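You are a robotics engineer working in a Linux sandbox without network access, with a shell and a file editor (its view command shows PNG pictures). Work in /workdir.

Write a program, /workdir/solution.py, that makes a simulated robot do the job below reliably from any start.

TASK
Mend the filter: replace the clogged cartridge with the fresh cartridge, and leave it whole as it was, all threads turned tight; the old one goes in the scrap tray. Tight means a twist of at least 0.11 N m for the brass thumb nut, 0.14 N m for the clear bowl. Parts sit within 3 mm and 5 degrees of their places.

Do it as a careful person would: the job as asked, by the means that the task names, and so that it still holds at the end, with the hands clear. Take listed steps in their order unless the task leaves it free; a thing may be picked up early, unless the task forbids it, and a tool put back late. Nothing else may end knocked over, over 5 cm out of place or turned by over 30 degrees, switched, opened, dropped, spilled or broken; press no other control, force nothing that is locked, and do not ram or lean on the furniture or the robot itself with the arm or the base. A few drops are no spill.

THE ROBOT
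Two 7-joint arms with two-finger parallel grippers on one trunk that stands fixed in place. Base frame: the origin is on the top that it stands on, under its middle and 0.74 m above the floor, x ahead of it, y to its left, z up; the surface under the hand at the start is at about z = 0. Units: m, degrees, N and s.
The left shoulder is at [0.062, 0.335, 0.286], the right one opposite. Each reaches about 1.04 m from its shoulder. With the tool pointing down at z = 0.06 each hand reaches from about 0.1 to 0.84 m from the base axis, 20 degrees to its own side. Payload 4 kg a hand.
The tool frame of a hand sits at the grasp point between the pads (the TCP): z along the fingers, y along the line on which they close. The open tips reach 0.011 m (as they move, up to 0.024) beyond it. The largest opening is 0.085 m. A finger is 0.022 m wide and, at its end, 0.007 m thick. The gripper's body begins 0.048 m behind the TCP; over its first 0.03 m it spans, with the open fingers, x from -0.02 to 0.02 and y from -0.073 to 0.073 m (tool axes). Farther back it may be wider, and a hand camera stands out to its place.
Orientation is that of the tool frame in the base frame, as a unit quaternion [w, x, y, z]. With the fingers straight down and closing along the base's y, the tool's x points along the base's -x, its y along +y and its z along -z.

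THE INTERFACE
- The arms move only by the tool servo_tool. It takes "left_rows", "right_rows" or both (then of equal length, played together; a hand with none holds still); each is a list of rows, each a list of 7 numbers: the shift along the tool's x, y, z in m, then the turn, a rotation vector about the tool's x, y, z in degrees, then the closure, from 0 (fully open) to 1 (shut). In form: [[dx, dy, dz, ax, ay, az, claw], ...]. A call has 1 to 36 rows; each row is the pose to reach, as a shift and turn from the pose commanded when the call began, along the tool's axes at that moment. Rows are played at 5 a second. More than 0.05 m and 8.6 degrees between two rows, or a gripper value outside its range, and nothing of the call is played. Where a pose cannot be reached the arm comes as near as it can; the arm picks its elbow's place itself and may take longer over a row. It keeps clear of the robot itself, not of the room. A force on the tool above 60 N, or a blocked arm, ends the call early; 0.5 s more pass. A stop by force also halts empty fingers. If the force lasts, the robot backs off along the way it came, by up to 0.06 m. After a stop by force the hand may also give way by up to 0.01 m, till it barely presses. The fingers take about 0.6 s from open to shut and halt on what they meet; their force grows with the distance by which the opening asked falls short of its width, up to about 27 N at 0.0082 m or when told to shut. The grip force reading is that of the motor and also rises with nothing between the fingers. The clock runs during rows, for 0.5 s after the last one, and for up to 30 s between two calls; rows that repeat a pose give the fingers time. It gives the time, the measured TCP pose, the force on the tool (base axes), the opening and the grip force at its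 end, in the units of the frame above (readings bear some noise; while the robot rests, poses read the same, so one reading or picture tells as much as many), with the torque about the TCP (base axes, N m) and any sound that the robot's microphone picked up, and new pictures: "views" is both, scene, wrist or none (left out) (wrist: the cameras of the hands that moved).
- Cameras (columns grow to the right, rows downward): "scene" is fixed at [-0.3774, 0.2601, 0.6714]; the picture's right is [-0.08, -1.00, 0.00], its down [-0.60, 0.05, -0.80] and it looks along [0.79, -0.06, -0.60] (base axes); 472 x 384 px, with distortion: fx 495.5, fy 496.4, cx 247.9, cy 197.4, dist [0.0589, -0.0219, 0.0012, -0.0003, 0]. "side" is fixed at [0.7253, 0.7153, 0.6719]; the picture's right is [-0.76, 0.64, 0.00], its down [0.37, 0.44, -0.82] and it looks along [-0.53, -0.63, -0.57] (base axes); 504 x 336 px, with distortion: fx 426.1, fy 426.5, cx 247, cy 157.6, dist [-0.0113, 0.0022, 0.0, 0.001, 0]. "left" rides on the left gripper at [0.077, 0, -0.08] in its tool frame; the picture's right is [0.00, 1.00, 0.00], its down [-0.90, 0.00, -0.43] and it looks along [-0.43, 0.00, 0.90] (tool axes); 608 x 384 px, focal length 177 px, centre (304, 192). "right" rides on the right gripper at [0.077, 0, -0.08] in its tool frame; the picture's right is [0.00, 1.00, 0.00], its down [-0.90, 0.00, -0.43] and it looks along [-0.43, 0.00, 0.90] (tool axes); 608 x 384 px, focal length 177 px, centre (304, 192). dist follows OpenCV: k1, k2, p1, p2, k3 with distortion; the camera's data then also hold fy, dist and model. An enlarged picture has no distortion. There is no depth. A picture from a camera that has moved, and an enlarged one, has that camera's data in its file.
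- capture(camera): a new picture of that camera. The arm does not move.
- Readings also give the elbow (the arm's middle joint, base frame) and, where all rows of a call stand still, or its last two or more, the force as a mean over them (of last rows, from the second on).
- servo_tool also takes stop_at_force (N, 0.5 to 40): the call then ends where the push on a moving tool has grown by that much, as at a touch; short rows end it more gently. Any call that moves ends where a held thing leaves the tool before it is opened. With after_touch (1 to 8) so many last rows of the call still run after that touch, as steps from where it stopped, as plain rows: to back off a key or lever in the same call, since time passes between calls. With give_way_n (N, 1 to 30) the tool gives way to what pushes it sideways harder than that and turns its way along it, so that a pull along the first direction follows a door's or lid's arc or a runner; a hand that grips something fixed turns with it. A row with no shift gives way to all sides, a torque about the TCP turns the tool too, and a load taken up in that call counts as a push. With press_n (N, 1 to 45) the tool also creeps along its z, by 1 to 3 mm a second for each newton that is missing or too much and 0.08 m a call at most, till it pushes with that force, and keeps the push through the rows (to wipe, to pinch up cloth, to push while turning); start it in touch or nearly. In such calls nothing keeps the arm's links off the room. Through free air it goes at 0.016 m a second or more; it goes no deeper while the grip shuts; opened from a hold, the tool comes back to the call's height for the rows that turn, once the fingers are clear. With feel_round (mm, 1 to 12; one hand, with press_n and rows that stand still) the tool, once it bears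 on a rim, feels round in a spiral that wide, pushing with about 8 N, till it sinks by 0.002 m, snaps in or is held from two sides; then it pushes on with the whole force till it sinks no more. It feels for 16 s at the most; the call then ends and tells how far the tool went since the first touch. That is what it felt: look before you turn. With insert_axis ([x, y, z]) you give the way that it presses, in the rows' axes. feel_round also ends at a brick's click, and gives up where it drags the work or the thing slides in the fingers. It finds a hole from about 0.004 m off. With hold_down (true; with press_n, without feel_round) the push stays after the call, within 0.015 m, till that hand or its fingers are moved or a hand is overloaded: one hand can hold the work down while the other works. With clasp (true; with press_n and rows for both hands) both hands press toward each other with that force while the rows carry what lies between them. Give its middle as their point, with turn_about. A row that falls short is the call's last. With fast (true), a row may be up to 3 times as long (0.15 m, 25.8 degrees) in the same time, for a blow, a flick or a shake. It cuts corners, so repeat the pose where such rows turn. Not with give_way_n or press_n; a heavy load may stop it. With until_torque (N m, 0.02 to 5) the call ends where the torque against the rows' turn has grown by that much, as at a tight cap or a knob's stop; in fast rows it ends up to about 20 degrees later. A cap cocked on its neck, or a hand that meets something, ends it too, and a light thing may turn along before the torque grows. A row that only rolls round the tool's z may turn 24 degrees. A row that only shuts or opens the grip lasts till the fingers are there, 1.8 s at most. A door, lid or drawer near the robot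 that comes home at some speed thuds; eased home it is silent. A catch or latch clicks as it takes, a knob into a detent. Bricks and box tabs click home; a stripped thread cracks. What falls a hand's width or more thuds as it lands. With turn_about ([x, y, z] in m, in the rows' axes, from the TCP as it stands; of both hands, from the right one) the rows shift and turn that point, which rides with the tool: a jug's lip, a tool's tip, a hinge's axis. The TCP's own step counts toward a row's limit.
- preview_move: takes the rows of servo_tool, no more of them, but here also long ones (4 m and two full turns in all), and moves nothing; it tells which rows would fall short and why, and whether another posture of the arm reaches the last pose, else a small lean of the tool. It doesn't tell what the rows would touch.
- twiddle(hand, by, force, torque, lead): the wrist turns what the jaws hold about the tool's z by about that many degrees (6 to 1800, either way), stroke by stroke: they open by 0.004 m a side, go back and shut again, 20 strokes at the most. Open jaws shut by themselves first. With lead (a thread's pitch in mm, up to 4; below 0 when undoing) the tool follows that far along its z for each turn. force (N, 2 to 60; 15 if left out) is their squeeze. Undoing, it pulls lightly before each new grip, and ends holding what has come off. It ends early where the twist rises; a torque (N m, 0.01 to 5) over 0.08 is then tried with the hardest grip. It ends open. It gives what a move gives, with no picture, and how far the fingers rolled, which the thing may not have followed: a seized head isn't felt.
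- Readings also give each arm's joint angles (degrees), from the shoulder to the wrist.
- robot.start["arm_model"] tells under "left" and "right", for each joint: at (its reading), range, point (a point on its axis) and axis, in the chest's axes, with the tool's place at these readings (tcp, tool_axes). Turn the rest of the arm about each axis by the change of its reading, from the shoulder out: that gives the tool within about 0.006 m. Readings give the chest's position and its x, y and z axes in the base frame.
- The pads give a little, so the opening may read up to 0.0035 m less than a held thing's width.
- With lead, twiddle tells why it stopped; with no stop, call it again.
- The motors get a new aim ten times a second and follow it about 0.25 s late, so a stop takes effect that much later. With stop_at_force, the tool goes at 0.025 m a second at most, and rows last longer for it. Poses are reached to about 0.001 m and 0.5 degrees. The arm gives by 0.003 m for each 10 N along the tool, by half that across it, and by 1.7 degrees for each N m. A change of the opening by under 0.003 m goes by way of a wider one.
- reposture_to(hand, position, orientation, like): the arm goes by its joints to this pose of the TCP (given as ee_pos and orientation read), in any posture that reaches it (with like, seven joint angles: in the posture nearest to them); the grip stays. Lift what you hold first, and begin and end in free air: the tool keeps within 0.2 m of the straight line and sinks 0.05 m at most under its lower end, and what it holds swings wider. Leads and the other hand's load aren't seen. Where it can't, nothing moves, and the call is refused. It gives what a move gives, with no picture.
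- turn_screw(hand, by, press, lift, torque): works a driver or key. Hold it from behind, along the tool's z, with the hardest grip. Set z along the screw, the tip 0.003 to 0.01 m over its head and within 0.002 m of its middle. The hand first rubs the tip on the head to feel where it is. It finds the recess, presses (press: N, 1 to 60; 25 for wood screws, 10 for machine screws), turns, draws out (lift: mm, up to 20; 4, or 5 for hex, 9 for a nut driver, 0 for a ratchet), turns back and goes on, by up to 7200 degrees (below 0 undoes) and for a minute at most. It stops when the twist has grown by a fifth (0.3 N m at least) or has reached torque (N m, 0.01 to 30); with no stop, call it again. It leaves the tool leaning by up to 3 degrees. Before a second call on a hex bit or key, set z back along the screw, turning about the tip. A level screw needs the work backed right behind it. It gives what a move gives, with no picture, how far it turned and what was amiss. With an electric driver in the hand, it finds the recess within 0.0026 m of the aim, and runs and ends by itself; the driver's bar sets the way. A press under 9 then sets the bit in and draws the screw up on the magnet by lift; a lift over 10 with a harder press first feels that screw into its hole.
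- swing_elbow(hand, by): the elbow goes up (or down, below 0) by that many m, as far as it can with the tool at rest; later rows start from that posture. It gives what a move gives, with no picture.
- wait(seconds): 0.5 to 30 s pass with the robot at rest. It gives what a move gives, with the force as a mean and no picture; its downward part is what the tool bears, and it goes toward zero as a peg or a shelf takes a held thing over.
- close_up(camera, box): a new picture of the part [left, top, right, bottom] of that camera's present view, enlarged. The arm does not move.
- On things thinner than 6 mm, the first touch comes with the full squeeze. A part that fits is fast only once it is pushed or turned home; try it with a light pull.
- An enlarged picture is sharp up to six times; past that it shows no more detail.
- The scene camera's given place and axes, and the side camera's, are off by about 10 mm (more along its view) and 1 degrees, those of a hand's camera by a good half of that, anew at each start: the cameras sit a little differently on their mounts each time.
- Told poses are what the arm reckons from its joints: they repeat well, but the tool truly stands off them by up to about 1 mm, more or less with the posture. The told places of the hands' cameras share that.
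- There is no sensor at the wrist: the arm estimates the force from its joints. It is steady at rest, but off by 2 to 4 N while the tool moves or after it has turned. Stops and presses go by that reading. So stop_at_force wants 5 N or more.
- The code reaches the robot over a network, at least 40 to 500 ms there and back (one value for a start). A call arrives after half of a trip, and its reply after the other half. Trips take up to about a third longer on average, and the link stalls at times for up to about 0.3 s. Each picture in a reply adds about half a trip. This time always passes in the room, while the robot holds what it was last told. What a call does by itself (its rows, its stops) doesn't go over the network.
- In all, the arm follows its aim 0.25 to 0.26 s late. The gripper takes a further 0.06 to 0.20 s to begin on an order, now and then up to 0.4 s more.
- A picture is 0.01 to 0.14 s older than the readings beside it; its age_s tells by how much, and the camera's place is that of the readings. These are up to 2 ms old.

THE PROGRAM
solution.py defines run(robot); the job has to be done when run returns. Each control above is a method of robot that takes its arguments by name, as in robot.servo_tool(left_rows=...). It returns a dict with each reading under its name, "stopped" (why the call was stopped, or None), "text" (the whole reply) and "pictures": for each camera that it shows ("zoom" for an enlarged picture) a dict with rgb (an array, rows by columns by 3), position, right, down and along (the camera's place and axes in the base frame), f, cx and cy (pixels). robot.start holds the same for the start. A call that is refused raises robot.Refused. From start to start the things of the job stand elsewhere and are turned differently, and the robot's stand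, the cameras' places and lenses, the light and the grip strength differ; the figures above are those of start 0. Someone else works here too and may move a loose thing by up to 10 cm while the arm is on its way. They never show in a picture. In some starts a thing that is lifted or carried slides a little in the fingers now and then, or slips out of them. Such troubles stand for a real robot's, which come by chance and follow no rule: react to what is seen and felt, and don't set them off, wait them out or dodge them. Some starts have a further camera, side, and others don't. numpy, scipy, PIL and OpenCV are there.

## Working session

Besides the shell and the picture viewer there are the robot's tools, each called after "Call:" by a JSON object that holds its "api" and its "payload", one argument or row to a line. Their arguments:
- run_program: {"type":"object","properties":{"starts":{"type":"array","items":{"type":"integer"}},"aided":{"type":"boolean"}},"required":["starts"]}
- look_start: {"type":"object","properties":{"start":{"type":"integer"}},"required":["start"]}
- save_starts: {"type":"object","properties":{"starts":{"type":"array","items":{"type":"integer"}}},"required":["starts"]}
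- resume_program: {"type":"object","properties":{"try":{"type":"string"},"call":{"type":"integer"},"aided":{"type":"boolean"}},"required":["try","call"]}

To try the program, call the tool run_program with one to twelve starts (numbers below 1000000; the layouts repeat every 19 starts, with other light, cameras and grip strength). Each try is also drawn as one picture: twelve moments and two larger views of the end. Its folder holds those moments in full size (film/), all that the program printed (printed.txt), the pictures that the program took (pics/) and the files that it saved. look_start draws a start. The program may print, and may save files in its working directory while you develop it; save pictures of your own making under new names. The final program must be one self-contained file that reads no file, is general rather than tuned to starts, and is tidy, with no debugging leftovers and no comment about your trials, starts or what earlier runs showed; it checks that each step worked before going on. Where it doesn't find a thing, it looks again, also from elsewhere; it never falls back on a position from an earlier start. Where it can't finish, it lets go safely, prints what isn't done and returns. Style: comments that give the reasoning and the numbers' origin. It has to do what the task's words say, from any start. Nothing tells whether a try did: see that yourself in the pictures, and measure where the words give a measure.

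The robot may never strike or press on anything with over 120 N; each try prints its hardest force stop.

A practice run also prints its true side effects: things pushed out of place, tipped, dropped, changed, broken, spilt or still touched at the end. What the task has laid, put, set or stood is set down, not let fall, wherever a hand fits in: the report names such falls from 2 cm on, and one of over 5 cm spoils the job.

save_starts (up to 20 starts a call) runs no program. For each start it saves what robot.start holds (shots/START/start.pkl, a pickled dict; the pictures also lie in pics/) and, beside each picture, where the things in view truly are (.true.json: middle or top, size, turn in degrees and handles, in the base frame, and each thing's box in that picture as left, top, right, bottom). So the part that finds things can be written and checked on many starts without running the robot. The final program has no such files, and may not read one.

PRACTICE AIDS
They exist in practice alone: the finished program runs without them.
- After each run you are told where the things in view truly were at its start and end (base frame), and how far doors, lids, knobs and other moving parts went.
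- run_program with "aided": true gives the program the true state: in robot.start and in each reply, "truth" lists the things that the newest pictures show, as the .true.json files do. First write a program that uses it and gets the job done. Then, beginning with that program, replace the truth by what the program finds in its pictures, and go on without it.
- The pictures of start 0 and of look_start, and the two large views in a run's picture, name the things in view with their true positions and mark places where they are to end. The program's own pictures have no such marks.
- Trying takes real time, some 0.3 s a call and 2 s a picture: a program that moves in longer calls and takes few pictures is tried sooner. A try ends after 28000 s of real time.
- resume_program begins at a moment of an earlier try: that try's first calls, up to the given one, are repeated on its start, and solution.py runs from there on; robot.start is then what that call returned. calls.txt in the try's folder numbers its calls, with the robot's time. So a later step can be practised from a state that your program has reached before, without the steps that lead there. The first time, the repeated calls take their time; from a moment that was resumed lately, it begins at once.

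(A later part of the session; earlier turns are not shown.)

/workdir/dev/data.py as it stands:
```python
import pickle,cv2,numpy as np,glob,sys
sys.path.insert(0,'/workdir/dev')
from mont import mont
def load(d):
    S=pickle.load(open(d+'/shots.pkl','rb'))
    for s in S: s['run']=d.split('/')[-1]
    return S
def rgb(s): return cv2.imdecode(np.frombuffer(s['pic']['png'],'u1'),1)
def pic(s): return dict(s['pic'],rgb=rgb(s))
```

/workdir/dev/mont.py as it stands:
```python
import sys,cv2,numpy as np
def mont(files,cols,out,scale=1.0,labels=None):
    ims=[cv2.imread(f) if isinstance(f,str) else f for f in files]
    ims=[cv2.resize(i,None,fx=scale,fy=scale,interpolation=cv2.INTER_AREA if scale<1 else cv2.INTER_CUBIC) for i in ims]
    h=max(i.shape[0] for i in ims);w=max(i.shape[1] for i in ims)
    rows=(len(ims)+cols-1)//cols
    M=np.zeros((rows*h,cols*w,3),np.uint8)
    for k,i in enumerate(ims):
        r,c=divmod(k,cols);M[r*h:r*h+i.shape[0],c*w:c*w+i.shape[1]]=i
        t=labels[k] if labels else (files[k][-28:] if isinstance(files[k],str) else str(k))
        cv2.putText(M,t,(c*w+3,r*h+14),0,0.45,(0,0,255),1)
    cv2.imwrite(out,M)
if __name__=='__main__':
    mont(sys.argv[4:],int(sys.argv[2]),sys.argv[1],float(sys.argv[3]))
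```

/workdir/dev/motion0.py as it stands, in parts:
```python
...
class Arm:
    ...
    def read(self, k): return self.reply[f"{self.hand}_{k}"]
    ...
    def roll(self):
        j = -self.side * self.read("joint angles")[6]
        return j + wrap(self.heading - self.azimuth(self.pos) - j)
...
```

View /workdir/pics/m.png

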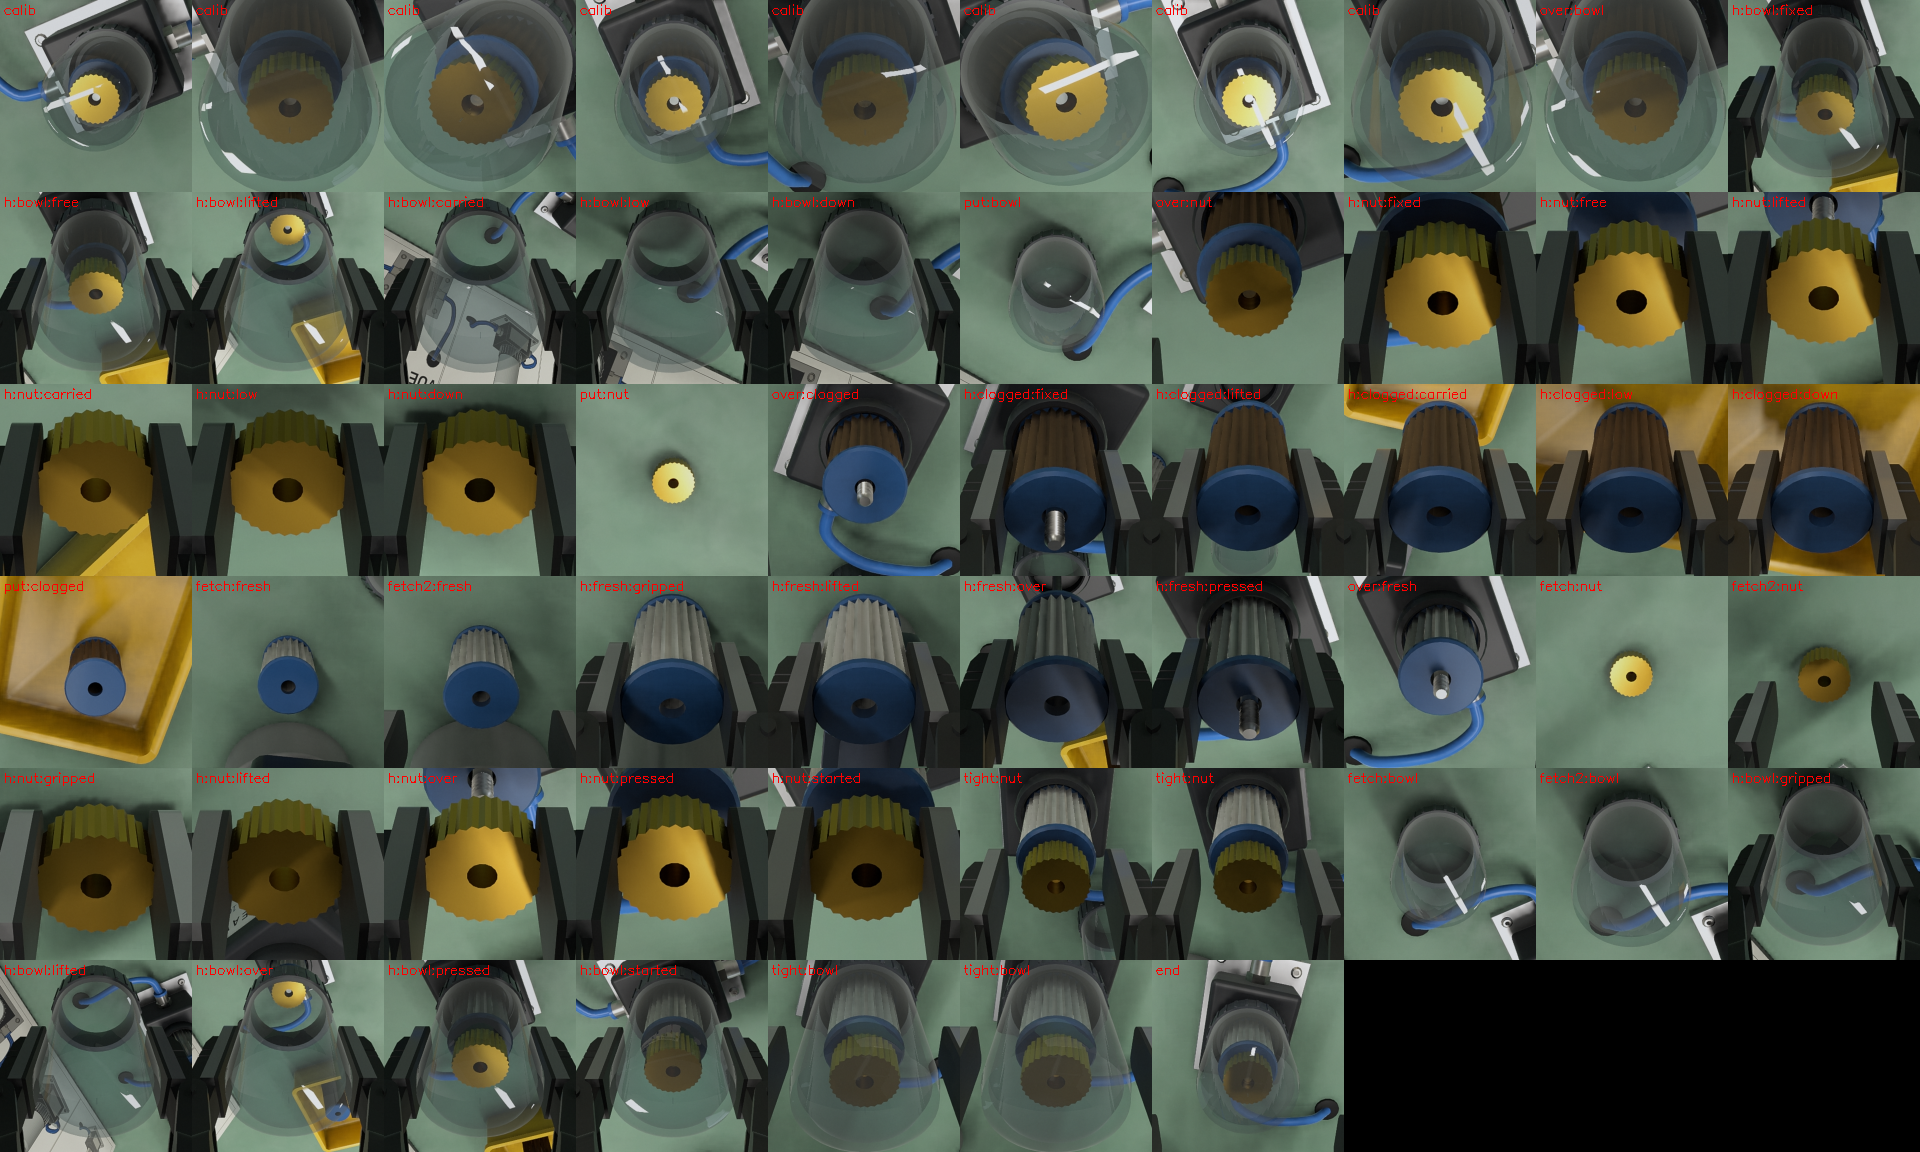

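```bash
cd /workdir && for d in runs/011_* runs/012_*; do echo "== $d"; grep -h -E "INHAND|LOST|RESTS|MOVED|DONE|NEEDS|Refused" $d/printed.txt | python3 -c "
import sys,re
prev=None
for l in sys.stdin:
    l=l.strip()
    m=re.match(r'INHAND (.*) (\w+) \[(.*)\] tilt (\d+)',l)
    if m:
        v=[float(x) for x in m.group(3).split()]; t=int(m.group(4))
        if t>2 or max(map(abs,v))>2.6:
            if prev: print('     (prev)',prev[7:110]); 
            print('  ',l[7:110]); prev=None
        else: prev=l
    else: print('  ',l[:170])
"; done
```

```text
== runs/011_start5
   DONE
== runs/011_start9
     (prev) brass thumb nut lifted [-0.1  0.4  0.6] tilt 1 o 0.0252 t 214.4
   brass thumb nut carried [115.8 -67.9 119.8] tilt 90 o 0.0 t 216.9
   LOST brass thumb nut {'name': 'brass thumb nut', 'centre': [0.37, -0.034, 0.013], 'size': [0.026, 0.026, 0.016], 'yaw': -95.0, 'tilt': 90, 'foot_top_z': [-0.003, 0.029]}
   RESTS {'name': 'brass thumb nut', 'centre': [0.37, -0.034, 0.013], 'size': [0.026, 0.026, 0.016], 'yaw': -95.0, 'tilt': 90, 'foot_top_z': [-0.003, 0.029]}
== runs/012_start1
   DONE
== runs/012_start10
     (prev) brass thumb nut lifted [ 0.2 -0.1  0.4] tilt 0 o 0.0252 t 265.3
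   brass thumb nut over [  9.2  11.9 126. ] tilt 0 o 0.0 t 267.8
   LOST brass thumb nut {'name': 'brass thumb nut', 'centre': [0.366, -0.002, 0.008], 'size': [0.026, 0.026, 0.016], 'yaw': -121.0, 'tilt': 0, 'foot_top_z': [0.0, 0.016]}
   RESTS {'name': 'brass thumb nut', 'centre': [0.366, -0.002, 0.008], 'size': [0.026, 0.026, 0.016], 'yaw': -121.0, 'tilt': 0, 'foot_top_z': [0.0, 0.016]}
== runs/012_start12
     (prev) fresh cartridge pressed [-1.   0.  -0.3] tilt 0 o 0.0328 t 278.4
   brass thumb nut gripped [-0.5  0.7 -2.3] tilt 14 o 0.026 t 298.2
   brass thumb nut lifted [-0.5  0.3 -2.2] tilt 14 o 0.0256 t 301.1
   brass thumb nut over [-0.   0.2 -2.7] tilt 14 o 0.0256 t 312.6
   brass thumb nut pressed [-0.4 -0.6 -2.4] tilt 14 o 0.0256 t 317.8
     (prev) brass thumb nut started [-0.3  0.3 -2.4] tilt 0 o 0.0252 t 331.4
   clear bowl gripped [ 34.7  54.1 116.3] tilt 91 o 0.0 t 470.4
   LOST clear bowl {'name': 'clear bowl', 'centre': [0.122, -0.283, 0.026], 'size': [0.055, 0.055, 0.081], 'yaw': 49.0, 'tilt': 91, 'foot_top_z': [-0.008, 0.06]}
   print('LOST',e,T[str(e)]); robot.wait(seconds=3); a.line(np.array([*a.pos[:2],.3]),claw=0); survey(); print('RESTS',T[str(e)])
   Refused: row 1 steps farther than a row can; nothing moved
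== runs/012_start13
   DONE
== runs/012_start15
   DONE
== runs/012_start17
     (prev) fresh cartridge gripped [ 0.5 -0.3  0.1] tilt 0 o 0.0333 t 239.1
   fresh cartridge lifted [110.1 -47.6 131.8] tilt 98 o 0.0229 t 241.4
   LOST fresh cartridge {'name': 'fresh cartridge', 'centre': [0.064, -0.22, 0.02], 'size': [0.034, 0.034, 0.052], 'yaw': -33.0, 'tilt': 98, 'foot_top_z': [-0.006, 0.047]}
   RESTS {'name': 'fresh cartridge', 'centre': [0.069, -0.217, 0.017], 'size': [0.034, 0.034, 0.052], 'yaw': -38.0, 'tilt': 90, 'foot_top_z': [-0.005, 0.039]}
   Refused: row 1 steps farther than a row can; nothing moved
== runs/012_start2
   MOVED late brass thumb nut [0.28  0.221 0.   ] [0.208 0.216 0.   ]
     (prev) brass thumb nut started [-0.9 -0.9 -1. ] tilt 0 o 0.0255 t 343.7
   clear bowl gripped [ 0.3 -1.6 -2.7] tilt 5 o 0.0537 t 489.4
   clear bowl lifted [-0.3 -0.6 -2.3] tilt 5 o 0.0537 t 492.5
   clear bowl over [-1.1  0.  -2.5] tilt 5 o 0.0537 t 503.6
   clear bowl pressed [-1.3  0.8 -2. ] tilt 5 o 0.0537 t 516.7
   clear bowl felt [-2.2  0.1 -2.7] tilt 0 o 0.0531 t 530.5
   DONE
== runs/012_start3
     (prev) brass thumb nut lifted [-0.3  0.3  0.5] tilt 0 o 0.0252 t 195.2
   brass thumb nut carried [ 22.5  43.3 124.3] tilt 0 o 0.0 t 197.5
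   LOST brass thumb nut {'name': 'brass thumb nut', 'centre': [0.237, -0.011, 0.008], 'size': [0.026, 0.026, 0.016], 'yaw': 97.0, 'tilt': 0, 'foot_top_z': [0.0, 0.016]}
   RESTS {'name': 'brass thumb nut', 'centre': [0.237, -0.011, 0.008], 'size': [0.026, 0.026, 0.016], 'yaw': 97.0, 'tilt': 0, 'foot_top_z': [0.0, 0.016]}
== runs/012_start7
   MOVED late fresh cartridge [0.037 0.081 0.   ] [0.023 0.15  0.   ]
   DONE
== runs/012_start8
     (prev) brass thumb nut lifted [0.8 0.9 0.3] tilt 0 o 0.0253 t 224.6
   brass thumb nut carried [-6.800e+00 -1.000e-01  1.242e+02] tilt 0 o 0.0248 t 228.2
   brass thumb nut low [ -6.1   0.2 123.7] tilt 0 o 0.0 t 230.5
   LOST brass thumb nut {'name': 'brass thumb nut', 'centre': [0.376, -0.014, 0.008], 'size': [0.026, 0.026, 0.016], 'yaw': -140.0, 'tilt': 0, 'foot_top_z': [0.0, 0.016]}
   RESTS {'name': 'brass thumb nut', 'centre': [0.376, -0.014, 0.008], 'size': [0.026, 0.026, 0.016], 'yaw': -140.0, 'tilt': 0, 'foot_top_z': [0.0, 0.016]}
```

```bash
mkdir -p /workdir/src && cd /workdir && cat > dev/t_maps.py <<'E'
import sys; sys.path.insert(0,'dev')
from data import *
def chroma(rgb,s=0.7):
    L=np.log(cv2.GaussianBlur(rgb.astype('f4'),(0,0),s)+4)
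    return L[...,1]-(L[...,0]+L[...,2])/2, L[...,0]-L[...,2], L.mean(2)
ims=[];lab=[]
import random; random.seed(int(sys.argv[2]))
for d in sorted(glob.glob('runs/01[12]*')):
    S=load(d); sv=[s for s in S if s['tag']=='survey'][:4]
    G,Y,_=map(np.concatenate,zip(*[chroma(rgb(s)) for s in sv])); m=(G>.1)&(np.abs(Y)<.4)
    g0,y0=np.median(G[m]),np.median(Y[m]); print(d,g0,y0,np.percentile(G[m],[5,95]),np.percentile(Y[m],[5,95]))
    Z=[s for s in S if s['zoom'] and sys.argv[1] in s['tag']]
    for s in random.sample(Z,min(2,len(Z))):
        im=rgb(s)[:,112:496]; g,y,l=chroma(im,1.5); g=g-g0; y=y-y0
        brass=np.clip((y-.1)/.3,0,1); blue=np.clip((-y-.08)/.25,0,1); grey=np.clip(-g/g0,0,1)*(1-brass)*(1-blue)
        ims+= [im[...,::-1].copy(),(np.dstack([blue,grey,brass])*255).astype('u1')]; lab+=[d[-7:],s['tag'][-12:]]
mont(ims,10,'pics/m.png',0.5,lab)
E
python3 dev/t_maps.py calib 1
```

```text
runs/011_start5 0.18186688 -0.0253613 [0.13921714 0.20681143] [-0.03878784  0.00244036]
runs/011_start9 0.17947721 0.15314555 [0.1557374 0.1918956] [0.12059748 0.19133663]
runs/012_start1 0.17291069 -0.036006927 [0.14476683 0.20389414] [-0.05382109 -0.01466229]
runs/012_start10 0.17345905 -0.12759781 [0.15439892 0.1875844 ] [-0.17325556 -0.09346867]
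runs/012_start12 0.17775774 0.034427166 [0.14914777 0.19365604] [-0.00494821  0.06054416]
runs/012_start13 0.16575384 -0.03330803 [0.13860612 0.18277023] [-0.04763412 -0.01236925]
runs/012_start15 0.18652534 -0.0024991035 [0.15937996 0.20216327] [-0.02350855  0.02157547]
runs/012_start17 0.17615223 -0.027272224 [0.14532702 0.19605017] [-0.05134392 -0.00080647]
runs/012_start2 0.18219042 0.08609438 [0.14762226 0.20193815] [0.05730083 0.11796877]
runs/012_start3 0.17210674 0.023937225 [0.13992431 0.19893837] [0.00225167 0.05246162]
runs/012_start7 0.189672 -0.04764366 [0.15117713 0.20593262] [-0.06856372 -0.02375863]
runs/012_start8 0.18421936 0.0619483 [0.14186049 0.20419359] [0.03336382 0.09223557]
```

View /workdir/pics/m.png

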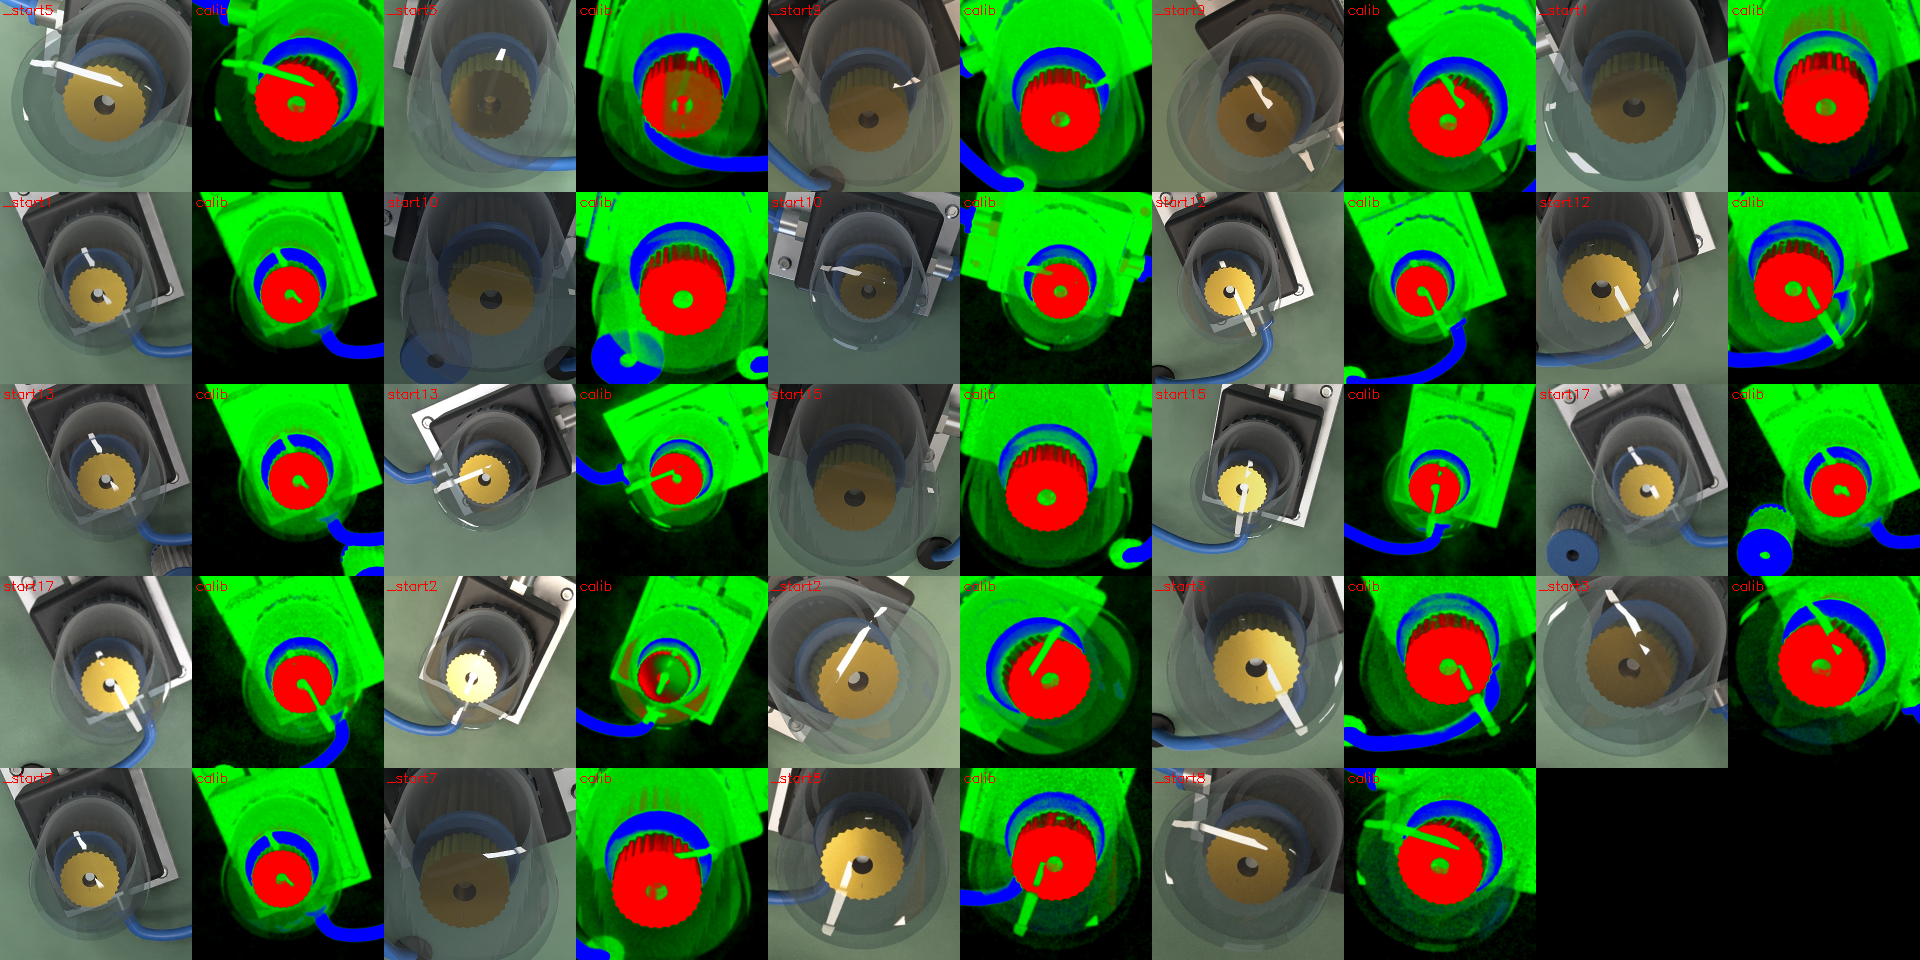

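```bash
cd /workdir && python3 dev/t_maps.py ":clear bowl" 3 >/dev/null; cp pics/m.png pics/m2.png; python3 dev/t_maps.py "t:clear bowl" 3 >/dev/null
```

```text
(no output)
```

View /workdir/pics/m.png

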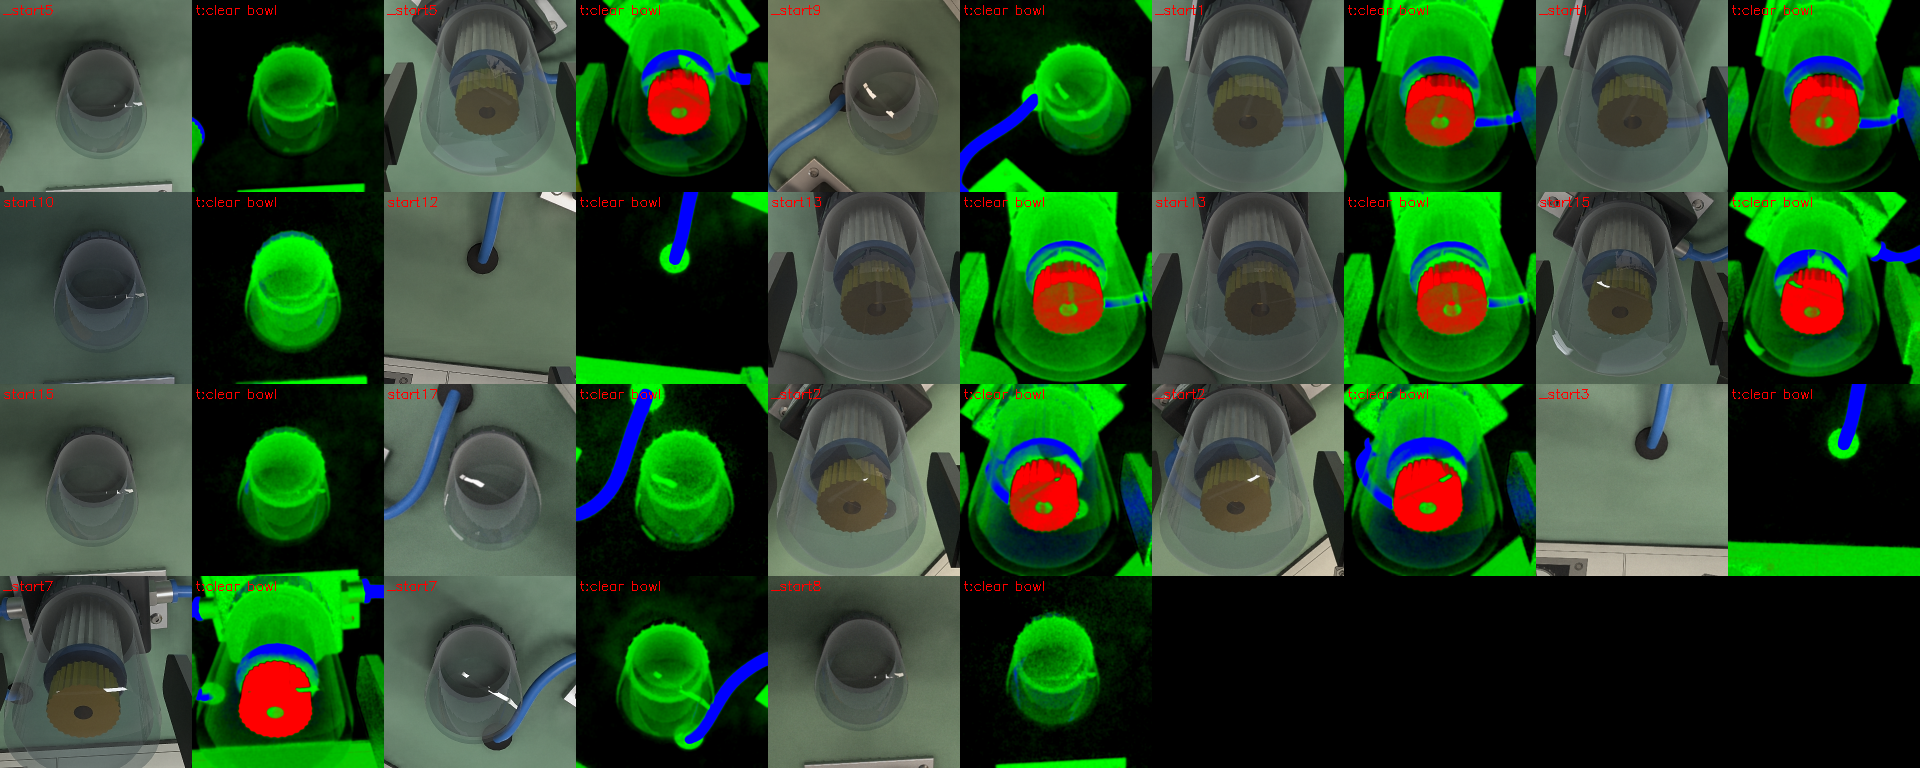

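View /workdir/pics/m2.png

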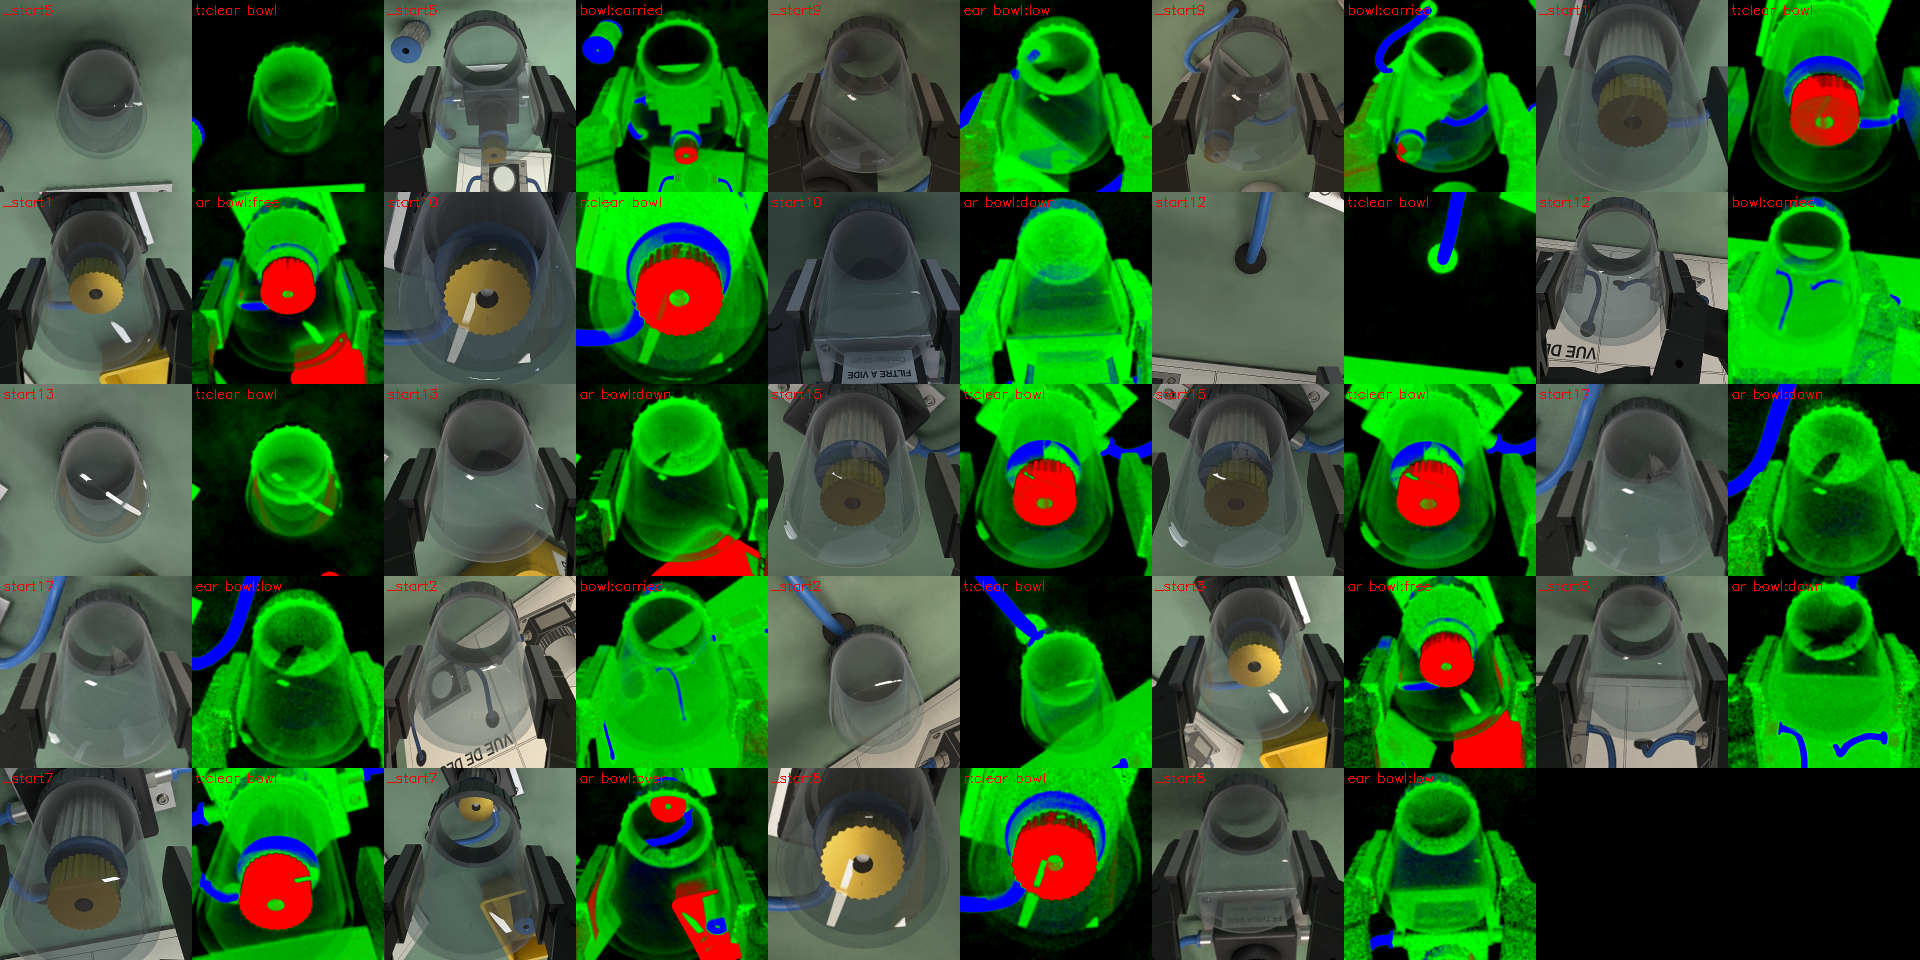

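```bash
cd /workdir && cat > src/a_head.py <<'E'
from dataclasses import dataclass
from typing import NamedTuple

import cv2
import numpy as np
from scipy import ndimage
from scipy.optimize import least_squares
from scipy.spatial.transform import Rotation

UP = np.array([0.0, 0.0, 1.0])

def wrap(a): return (a + 180.0) % 360.0 - 180.0
def level(a): return np.array([np.cos(np.radians(a)), np.sin(np.radians(a)), 0.0])
def bearing(v): return float(np.degrees(np.arctan2(v[1], v[0])))
def length(v): return np.linalg.norm(v, axis=-1)

class Pose(NamedTuple):
    middle: np.ndarray
    axis: np.ndarray

class Drum(NamedTuple):
    colour: str
    radius: float
    low: float
    high: float
    weight: float

@dataclass(frozen=True)
class Part:
    name: str
    width: float
    height: float
    seat: float
    drums: tuple

def cartridge(name, pleats):
    return Part(name, 0.034, 0.052, 0.046, (Drum("blue", 0.017, 0.023, 0.026, 0.4), Drum("blue", 0.017, -0.026, -0.023, 0.4),
        Drum("thing", 0.017, -0.026, 0.026, 0.4), Drum(pleats, 0.0165, -0.023, 0.023, 0.2)))
NUT = Part("brass thumb nut", 0.026, 0.016, 0.098, (Drum("yellow", 0.0127, -0.008, 0.008, 1.0),))
BOWL = Part("clear bowl", 0.052, 0.081, 0.046, (Drum("grey", 0.0275, -0.0405, -0.0245, 1.0), Drum("grey", 0.026, -0.0405, 0.0405, 0.5)))
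FRESH = cartridge("fresh cartridge", "grey")
CLOGGED = cartridge("clogged cartridge", "yellow")
E
cat > src/b_vision.py <<'E'

def chroma(rgb):
    red, green, blue = np.log(cv2.GaussianBlur(rgb.astype(np.float32), (0, 0), 0.7) + 4).transpose(2, 0, 1)
    return green - (red + blue) / 2, red - blue


class Camera:
    def __init__(self):
        self.mount = np.zeros(6)
        self.table = None


class View:
    def __init__(self, picture, camera):
        self.picture, self.camera = picture, camera
        self.rgb = np.asarray(picture["rgb"])
        self.f = picture["f"]

    def place(self):
        axes = np.array([self.picture[name] for name in ("right", "down", "along")]).T
        mount = self.camera.mount
        return self.picture["position"] + axes @ mount[:3], axes @ Rotation.from_rotvec(mount[3:]).as_matrix()

    def project(self, points):
        eye, axes = self.place()
        local = (points - eye) @ axes
        return self.f * local[..., :2] / np.maximum(local[..., 2:], 1e-3) + [self.picture["cx"], self.picture["cy"]]

    def scale(self, points):
        eye, axes = self.place()
        return self.f / np.maximum((points - eye) @ axes[:, 2], 0.05)

    def colour(self, name):
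        green, yellow = chroma(self.rgb)
        grey = np.clip(1 - green / self.camera.table[0], 0, 1)
        yellow = yellow - self.camera.table[1]
        blue = np.clip((-yellow - 0.08) / 0.3, 0, 1)
        glare = (self.rgb[..., :2].min(axis=2) > 235)
        yellow = np.maximum(np.clip((yellow - 0.1) / 0.3, 0, 1), glare)
        return {"yellow": yellow, "blue": blue, "grey": grey * (1 - yellow) * (1 - blue),
                "thing": np.maximum(grey, np.maximum(yellow, blue))}[name].astype(np.float32)


def sample(image, pixels, outside=0.0):
    pixels = np.asarray(pixels, np.float32)
    return cv2.remap(image, pixels, None, cv2.INTER_LINEAR, borderMode=cv2.BORDER_CONSTANT, borderValue=outside)


def outline(view, drum, middles, axes):
    half = (drum.high - drum.low) / 2
    middles = middles + axes * (drum.high + drum.low) / 2
    sight = view.place()[0] - middles
    rise = np.sum(sight * axes, axis=1, keepdims=True)
    toward = sight - rise * axes + 1e-9
    reach = length(toward)[:, None]
    toward /= reach
    limb = np.arccos(np.minimum(drum.radius / reach, 1.0))
    arc, wall = np.arange(14) / 14, np.arange(5) / 5
    angle = np.hstack([limb + arc * 2 * (np.pi * (rise > half) - limb), -limb + 0 * wall,
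                       -limb - arc * 2 * (np.pi * (rise < -half) - limb), limb + 0 * wall])[..., None]
    height = half * np.hstack([1 + 0 * arc, 1 - 2 * wall, -1 + 0 * arc, 2 * wall - 1])[:, None]
    spokes = np.cos(angle) * toward[:, None] + np.sin(angle) * np.cross(axes, toward)[:, None]
    return view.project(middles[:, None] + height * axes[:, None] + drum.radius * spokes)


def matcher(part, views, near, grain):
    layers = []
    for view in views:
        step = max(grain * view.scale(near), 0.8)
        maps = {c: cv2.GaussianBlur(view.colour(c), (0, 0), step / 2) for c in {d.colour for d in part.drums}}
        layers += [(view, drum, maps[drum.colour], step) for drum in part.drums]

    def match(middles, axes):
        total = 0.0
        for view, drum, image, step in layers:
            corners = outline(view, drum, middles, axes)
            sides = np.roll(corners, -1, axis=1) - corners
            sizes = length(sides) + 1e-9
            points = corners + sides / 2
            normals = sides[..., ::-1] * [1, -1] / sizes[..., None]
            normals *= step * np.sign(np.sum(normals * (points - points.mean(axis=1, keepdims=True)), axis=2, keepdims=True))
            contrast = np.nan_to_num(sample(image, points - normals, np.nan) - sample(image, points + normals, np.nan))
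            total = total + drum.weight * np.sum(contrast * sizes, axis=1) / sizes.sum(axis=1)
        return total / len(views)
    return match


def fit(part, views, guess, shift, turn=(0, 0, 0), frame=np.eye(3), doubt=0.002, grains=(0.004, 0.0015, 0.0006)):
    random = np.random.default_rng(0)
    unit = np.array([*shift, *np.radians(turn)])
    mean, spread = np.zeros(6), np.eye(6)

    def poses(steps):
        steps = steps * unit
        return guess.middle + steps[:, :3] @ frame.T, Rotation.from_rotvec(steps[:, 3:] @ frame.T).apply(guess.axis)
    for grain in grains:
        match = matcher(part, views, guess.middle, grain)
        for _ in range(4):
            steps = random.multivariate_normal(mean, spread, 160) * (unit > 0)
            steps[0] = mean
            best = steps[np.argsort(doubt * np.sum(steps ** 2, axis=1) - match(*poses(steps)))[:16]]
            spread = (best - mean).T @ (best - mean) / len(best) * 0.8 + spread * 0.2
            mean = best.mean(axis=0)
    middles, axes = poses(mean[None])
    return Pose(middles[0], axes[0]), float(match(middles, axes)[0])


def calibrate(camera, views, nut):
    for shift in (0.008, 0.002):
        found = [fit(NUT, [view], Pose(nut, UP), (shift, shift, 0)) for view in views]
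        used = [(view, view.project(pose.middle)) for view, (pose, score) in zip(views, found) if score > 0.3]

        def misfit(x):
            camera.mount = x[:6]
            middle = np.array([x[6], x[7], nut[2]])
            errors = [(view.project(middle) - pixel) / view.scale(middle) / 0.0004 for view, pixel in used]
            return np.hstack([*errors, x[:3] / 0.005, x[3:6] / 0.012])
        best = least_squares(misfit, [*camera.mount, *nut[:2]], x_scale=0.005, loss="soft_l1")
        res = misfit(best.x)
        nut = np.array([*best.x[6:], nut[2]])
    return nut, res[:-6] * 0.4, [s for _, s in found]
E
cat > dev/v.py <<'E'
import sys,time,glob; sys.path.insert(0,'/workdir/dev')
from data import *
for f in sorted(glob.glob('/workdir/src/[a-z]_*.py')): exec(compile(open(f).read(),f,'exec'))
np.set_printoptions(precision=2,suppress=True,linewidth=200)
PARTS={p.name:p for p in (NUT,BOWL,FRESH,CLOGGED)}
def camera_for(S):
    sv=[s for s in S if s['tag']=='survey'][:4]
    G,Y=map(np.concatenate,zip(*[chroma(rgb(s)) for s in sv])); m=(G>.1)&(np.abs(Y)<.4)
    c=Camera(); c.table=np.median(G[m]),np.median(Y[m]); return c
def draw(view,part,pose,im=None,col=(0,0,255)):
    im=view.rgb[...,::-1].copy() if im is None else im
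    for d in part.drums:
        o=outline(view,d,pose.middle[None],pose.axis[None])[0]
        cv2.polylines(im,[np.clip(o*16,-1e6,1e6).astype('i4')],True,col,1,cv2.LINE_AA,4)
    return im
def tool(s):
    h=s['hand']; w,x,y,z=s['read'][h+'_orientation']; return np.array(s['read'][h+'_ee_pos']),Rotation.from_quat([x,y,z,w]).as_matrix()
E
cat > dev/t_cal.py <<'E'
from v import *
out={}
for d in sorted(glob.glob('runs/01[12]*')):
    S=load(d); c=camera_for(S); V=[View(pic(s),c) for s in S if s['tag']=='calib' and s['zoom']]
    T=np.array(S[5]['truth'][NUT.name]['centre']); t=time.time()
    nut,res,sc=calibrate(c,V,T+[.003,-.002,0])
    print(d[-7:],(nut*1000),(nut-T)[:2]*1000,'mount',c.mount[:3]*1000,np.degrees(c.mount[3:]),'rms %.2f max %.2f'%(res.std(),np.abs(res).max()),np.array(sc),'%.1fs'%(time.time()-t))
    out[d]=c.mount,c.table
pickle.dump(out,open('dev/cams.pkl','wb'))
E
python3 dev/t_cal.py
```

```text
_start5 [305.92 110.39 106.  ] [0.92 0.39] mount [-1.54 -0.21 -7.17] [-0.19 -0.24  0.26] rms 0.13 max 0.36 [0.58 0.58 0.51 0.53 0.49 0.52 0.53 0.61] 1.2s
_start9 [205.17 -89.99 106.  ] [0.17 0.01] mount [ -0.47  -3.93 -10.98] [ 0.05 -0.26  0.03] rms 0.13 max 0.33 [0.53 0.58 0.58 0.51 0.57 0.54 0.52 0.6 ] 1.0s
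_start1 [222.68  73.59 106.  ] [-0.32 -0.41] mount [-0.62  1.76  2.47] [ 0.39  0.29 -0.05] rms 0.19 max 0.53 [0.4  0.55 0.55 0.55 0.57 0.52 0.39 0.56] 0.9s
start10 [305.62 110.64 106.  ] [0.62 0.64] mount [-2.7   1.95  1.7 ] [0.27 0.21 0.26] rms 0.20 max 0.51 [0.48 0.56 0.53 0.53 0.46 0.55 0.54 0.56] 0.9s
start12 [223.72  74.09 106.  ] [0.72 0.09] mount [  9.68   4.29 -13.17] [0.31 0.28 0.23] rms 0.19 max 0.49 [0.44 0.57 0.52 0.54 0.57 0.5  0.52 0.56] 1.0s
start13 [223.03  73.44 106.  ] [ 0.03 -0.56] mount [-4.9   4.99  3.48] [0.88 0.47 0.14] rms 0.21 max 0.42 [0.53 0.54 0.57 0.47 0.55 0.52 0.54 0.56] 1.0s
start15 [305.14 111.08 106.  ] [0.14 1.08] mount [ 3.81 -2.82 -6.68] [-0.31  0.16 -0.06] rms 0.16 max 0.32 [0.5  0.6  0.51 0.53 0.52 0.53 0.51 0.59] 0.9s
start17 [205.03 -90.42 106.  ] [ 0.03 -0.42] mount [-5.37 -1.37  3.59] [ 0.51 -0.18  0.31] rms 0.17 max 0.40 [0.44 0.54 0.56 0.55 0.57 0.55 0.5  0.58] 0.9s
_start2 [203.98 109.52 106.  ] [-1.02 -0.48] mount [2.66 0.4  0.54] [ 0.22  0.42 -0.02] rms 0.26 max 0.64 [0.57 0.61 0.53 0.54 0.47 0.54 0.41 0.57] 1.0s
_start3 [222.43  74.69 106.  ] [-0.57  0.69] mount [-1.31  5.99 -0.03] [ 0.44 -0.08  0.81] rms 0.14 max 0.26 [0.49 0.57 0.58 0.54 0.59 0.53 0.59 0.6 ] 0.9s
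_start7 [222.28  73.85 106.  ] [-0.72 -0.15] mount [ 2.79 -2.11  5.92] [ 0.44  0.34 -0.51] rms 0.28 max 0.85 [0.53 0.56 0.53 0.55 0.56 0.51 0.49 0.55] 1.0s
_start8 [305.06 108.86 106.  ] [ 0.06 -1.14] mount [ 0.71  2.39 -4.64] [-0.11  0.24 -0.08] rms 0.15 max 0.26 [0.53 0.57 0.51 0.54 0.51 0.53 0.49 0.6 ] 1.0s
```

```bash
cd /workdir && cat > dev/t_fit.py <<'E'
from v import *
cams=pickle.load(open('dev/cams.pkl','rb')); R={}; rnd=np.random.default_rng(1); ims=[]; lab=[]
for d in sorted(cams):
    S=load(d); c=Camera(); c.mount,c.table=cams[d]
    V=[View(pic(s),c) for s in S if s['tag']=='calib' and s['zoom']]
    T=np.array(S[5]['truth'][NUT.name]['centre']); off=fit(NUT,V,Pose(T,UP),(.002,.002,0))[0].middle-T
    for s in S:
        t=s['tag'].split(':')
        if not s['zoom'] or t[0] not in('put','fetch','fetch2','over','hand'): continue
        P=PARTS[t[1]]; tr=s['truth'][t[1]]
        if tr['tilt']>2: continue
        v=View(pic(s),c); T=np.array(tr['centre'])+off; p,A=tool(s)
        u=v.project(T)
        if not(50<u[0]<550 and 50<u[1]<340): continue
        if t[0]=='hand':
            if s['read'][s['hand']+'_opening']<.02 or length(T-p)>.05: continue
            g=T+A@[rnd.normal()*.001,0,rnd.normal()*.003]
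            q,sc=fit(P,[v],Pose(g,-A[:,2]),(.002,.001,.004),(0,5,0),A)
            e=A.T@(q.middle-T); k=(t[1],'hand',t[2]); pi=np.degrees(q.axis@A[:,0])
        else:
            g=T+[*rnd.normal(size=2)*.004,0]
            q,sc=fit(P,[v],Pose(g,UP),(.006,.006,0)); e=A.T@(q.middle-T); k=(t[1],t[0],''); pi=0
        R.setdefault(k,[]).append([*(e*1000),pi,sc])
        if length(e)>.003 and len(ims)<50: ims.append(draw(v,P,q)[:,112:496]); lab.append(d[-2:]+t[-1][:7]+' %.0f %.0f %.2f'%(e[0]*1e3,e[2]*1e3,sc))
for k in sorted(R):
    a=np.array(R[k]); print('%-34s'%' '.join(k),len(a),'mean',a.mean(0),'sd',a.std(0),'minscore %.2f'%a[:,4].min())
if ims: mont(ims,10,'pics/m.png',.5,lab)
E
python3 dev/t_fit.py
```

```text
brass thumb nut fetch              8 mean [-0.28  0.    0.    0.    0.75] sd [0.45 0.37 0.   0.   0.04] minscore 0.67
brass thumb nut fetch2             8 mean [-0.76 -0.34  0.    0.    0.62] sd [0.48 0.59 0.   0.   0.16] minscore 0.20
brass thumb nut hand carried       9 mean [-2.72  0.01  1.48 -9.24  0.58] sd [ 1.36  0.48  2.07 11.55  0.1 ] minscore 0.40
brass thumb nut hand down          9 mean [ -2.32  -0.18   0.95 -13.1    0.59] sd [1.08 0.53 1.31 3.   0.05] minscore 0.49
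brass thumb nut hand felt          1 mean [ -3.19  -0.29   3.18 -10.57   0.77] sd [0. 0. 0. 0. 0.] minscore 0.77
brass thumb nut hand fixed         12 mean [-3.89  0.02  3.41 -8.61  0.63] sd [0.92 0.35 1.49 4.15 0.06] minscore 0.56
brass thumb nut hand free          12 mean [-4.21 -0.1   3.54 -8.59  0.64] sd [0.8  0.51 1.25 2.98 0.06] minscore 0.56
brass thumb nut hand gripped       7 mean [-3.38 -0.25  1.8  -9.99  0.57] sd [1.4  0.49 1.72 4.97 0.01] minscore 0.55
brass thumb nut hand lifted        19 mean [-3.34 -0.08  2.44 -4.81  0.62] sd [ 1.65  0.42  2.16 12.19  0.05] minscore 0.54
brass thumb nut hand low           9 mean [ -3.37  -0.29   2.41 -11.69   0.61] sd [0.91 0.57 1.19 2.29 0.05] minscore 0.56
brass thumb nut hand over          6 mean [-4.11  0.05  3.04 -9.71  0.62] sd [0.68 0.29 0.95 1.43 0.04] minscore 0.58
brass thumb nut hand pressed       6 mean [-2.99  0.12  2.19 -5.88  0.61] sd [ 0.93  0.25  0.64 11.3   0.05] minscore 0.52
brass thumb nut hand started       7 mean [-4.11  0.03  2.88 -9.86  0.64] sd [0.68 0.19 0.92 2.56 0.07] minscore 0.55
brass thumb nut over               12 mean [-0.43  0.06 -0.    0.    0.64] sd [0.38 0.16 0.   0.   0.03] minscore 0.60
brass thumb nut put                8 mean [-0.21  0.19  0.    0.    0.73] sd [0.6  0.4  0.   0.   0.04] minscore 0.66
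clear bowl fetch                   5 mean [-0.41 -0.16  0.    0.    0.32] sd [0.75 0.73 0.   0.   0.01] minscore 0.30
clear bowl fetch2                  5 mean [-0.35 -0.08  0.    0.    0.33] sd [0.71 0.69 0.   0.   0.03] minscore 0.29
clear bowl hand carried            12 mean [ 1.03 -0.15 -1.99  1.8   0.34] sd [1.24 0.29 2.07 2.84 0.09] minscore 0.23
clear bowl hand down               12 mean [-0.06 -0.19 -0.73  0.39  0.38] sd [3.59 0.34 2.86 5.89 0.07] minscore 0.24
clear bowl hand felt               1 mean [ 2.3  -0.64 -5.88  6.47  0.18] sd [0. 0. 0. 0. 0.] minscore 0.18
clear bowl hand fixed              12 mean [ 0.98  0.49 -3.19  4.11  0.17] sd [2.22 0.7  5.59 5.83 0.03] minscore 0.12
clear bowl hand free               12 mean [ 0.75 -0.56 -3.64  4.63  0.19] sd [2.29 0.48 4.32 6.67 0.02] minscore 0.14
clear bowl hand gripped            5 mean [ 1.13 -0.16 -2.08  0.15  0.43] sd [0.65 0.23 0.72 0.62 0.05] minscore 0.36
clear bowl hand lifted             17 mean [ 0.5  -0.16 -0.8   1.79  0.34] sd [1.33 0.49 3.01 2.97 0.05] minscore 0.24
clear bowl hand low                12 mean [ 1.   -0.03 -3.25  0.66  0.42] sd [0.85 0.35 2.37 1.96 0.06] minscore 0.33
clear bowl hand over               5 mean [-1.59 -0.19 -0.7  -0.8   0.33] sd [2.89 0.43 2.27 5.86 0.02] minscore 0.30
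clear bowl hand pressed            5 mean [-0.01 -0.04 -3.73  5.61  0.18] sd [1.21 0.74 3.97 1.4  0.04] minscore 0.11
clear bowl hand started            6 mean [ 0.93  0.08 -1.25 -1.26  0.15] sd [2.79 0.49 2.53 9.46 0.03] minscore 0.12
clear bowl over                    12 mean [ 7.66  5.04 -0.03  0.    0.11] sd [ 7.79 14.69  0.05  0.    0.03] minscore 0.05
clear bowl put                     8 mean [-0.34  0.26  0.    0.    0.31] sd [0.96 0.35 0.   0.   0.02] minscore 0.28
clogged cartridge hand carried     9 mean [-1.73 -0.14  2.43  0.31  0.61] sd [0.46 0.43 0.66 0.25 0.02] minscore 0.57
clogged cartridge hand down        9 mean [-1.23 -0.3   2.3  -1.12  0.41] sd [1.92 0.59 1.51 1.64 0.09] minscore 0.30
clogged cartridge hand fixed       9 mean [-0.68 -0.28  1.77 -0.63  0.43] sd [0.9  0.4  0.64 0.96 0.05] minscore 0.35
clogged cartridge hand lifted      9 mean [-0.75 -0.02  2.09 -0.5   0.64] sd [0.35 0.43 0.75 0.3  0.04] minscore 0.56
clogged cartridge hand low         9 mean [-1.74 -0.05  2.46 -0.21  0.52] sd [1.2  0.36 1.17 1.17 0.07] minscore 0.34
clogged cartridge over             9 mean [ 0.43 -0.03 -0.    0.    0.54] sd [0.23 0.16 0.   0.   0.02] minscore 0.52
clogged cartridge put              9 mean [-0.08  0.04 -0.    0.    0.32] sd [0.38 0.25 0.   0.   0.03] minscore 0.27
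fresh cartridge fetch              10 mean [0.31 0.28 0.   0.   0.77] sd [0.37 0.37 0.   0.   0.05] minscore 0.69
fresh cartridge fetch2             9 mean [ 0.16  0.07 -0.    0.    0.72] sd [0.29 0.35 0.   0.   0.05] minscore 0.64
fresh cartridge hand gripped       9 mean [-0.82 -0.01  1.62 -0.44  0.59] sd [0.55 0.39 0.91 0.54 0.08] minscore 0.44
fresh cartridge hand lifted        8 mean [-0.97  0.13  1.93 -0.12  0.57] sd [0.34 0.3  0.63 0.18 0.06] minscore 0.46
fresh cartridge hand over          8 mean [-1.19 -0.16  2.43 -0.38  0.54] sd [0.66 0.38 0.63 0.19 0.02] minscore 0.52
fresh cartridge hand pressed       8 mean [-0.02 -0.1   1.11 -0.88  0.34] sd [3.83 0.61 2.46 3.91 0.05] minscore 0.24
fresh cartridge over               8 mean [ 0.51 -0.1  -0.    0.    0.45] sd [0.57 0.37 0.   0.   0.04] minscore 0.38
```

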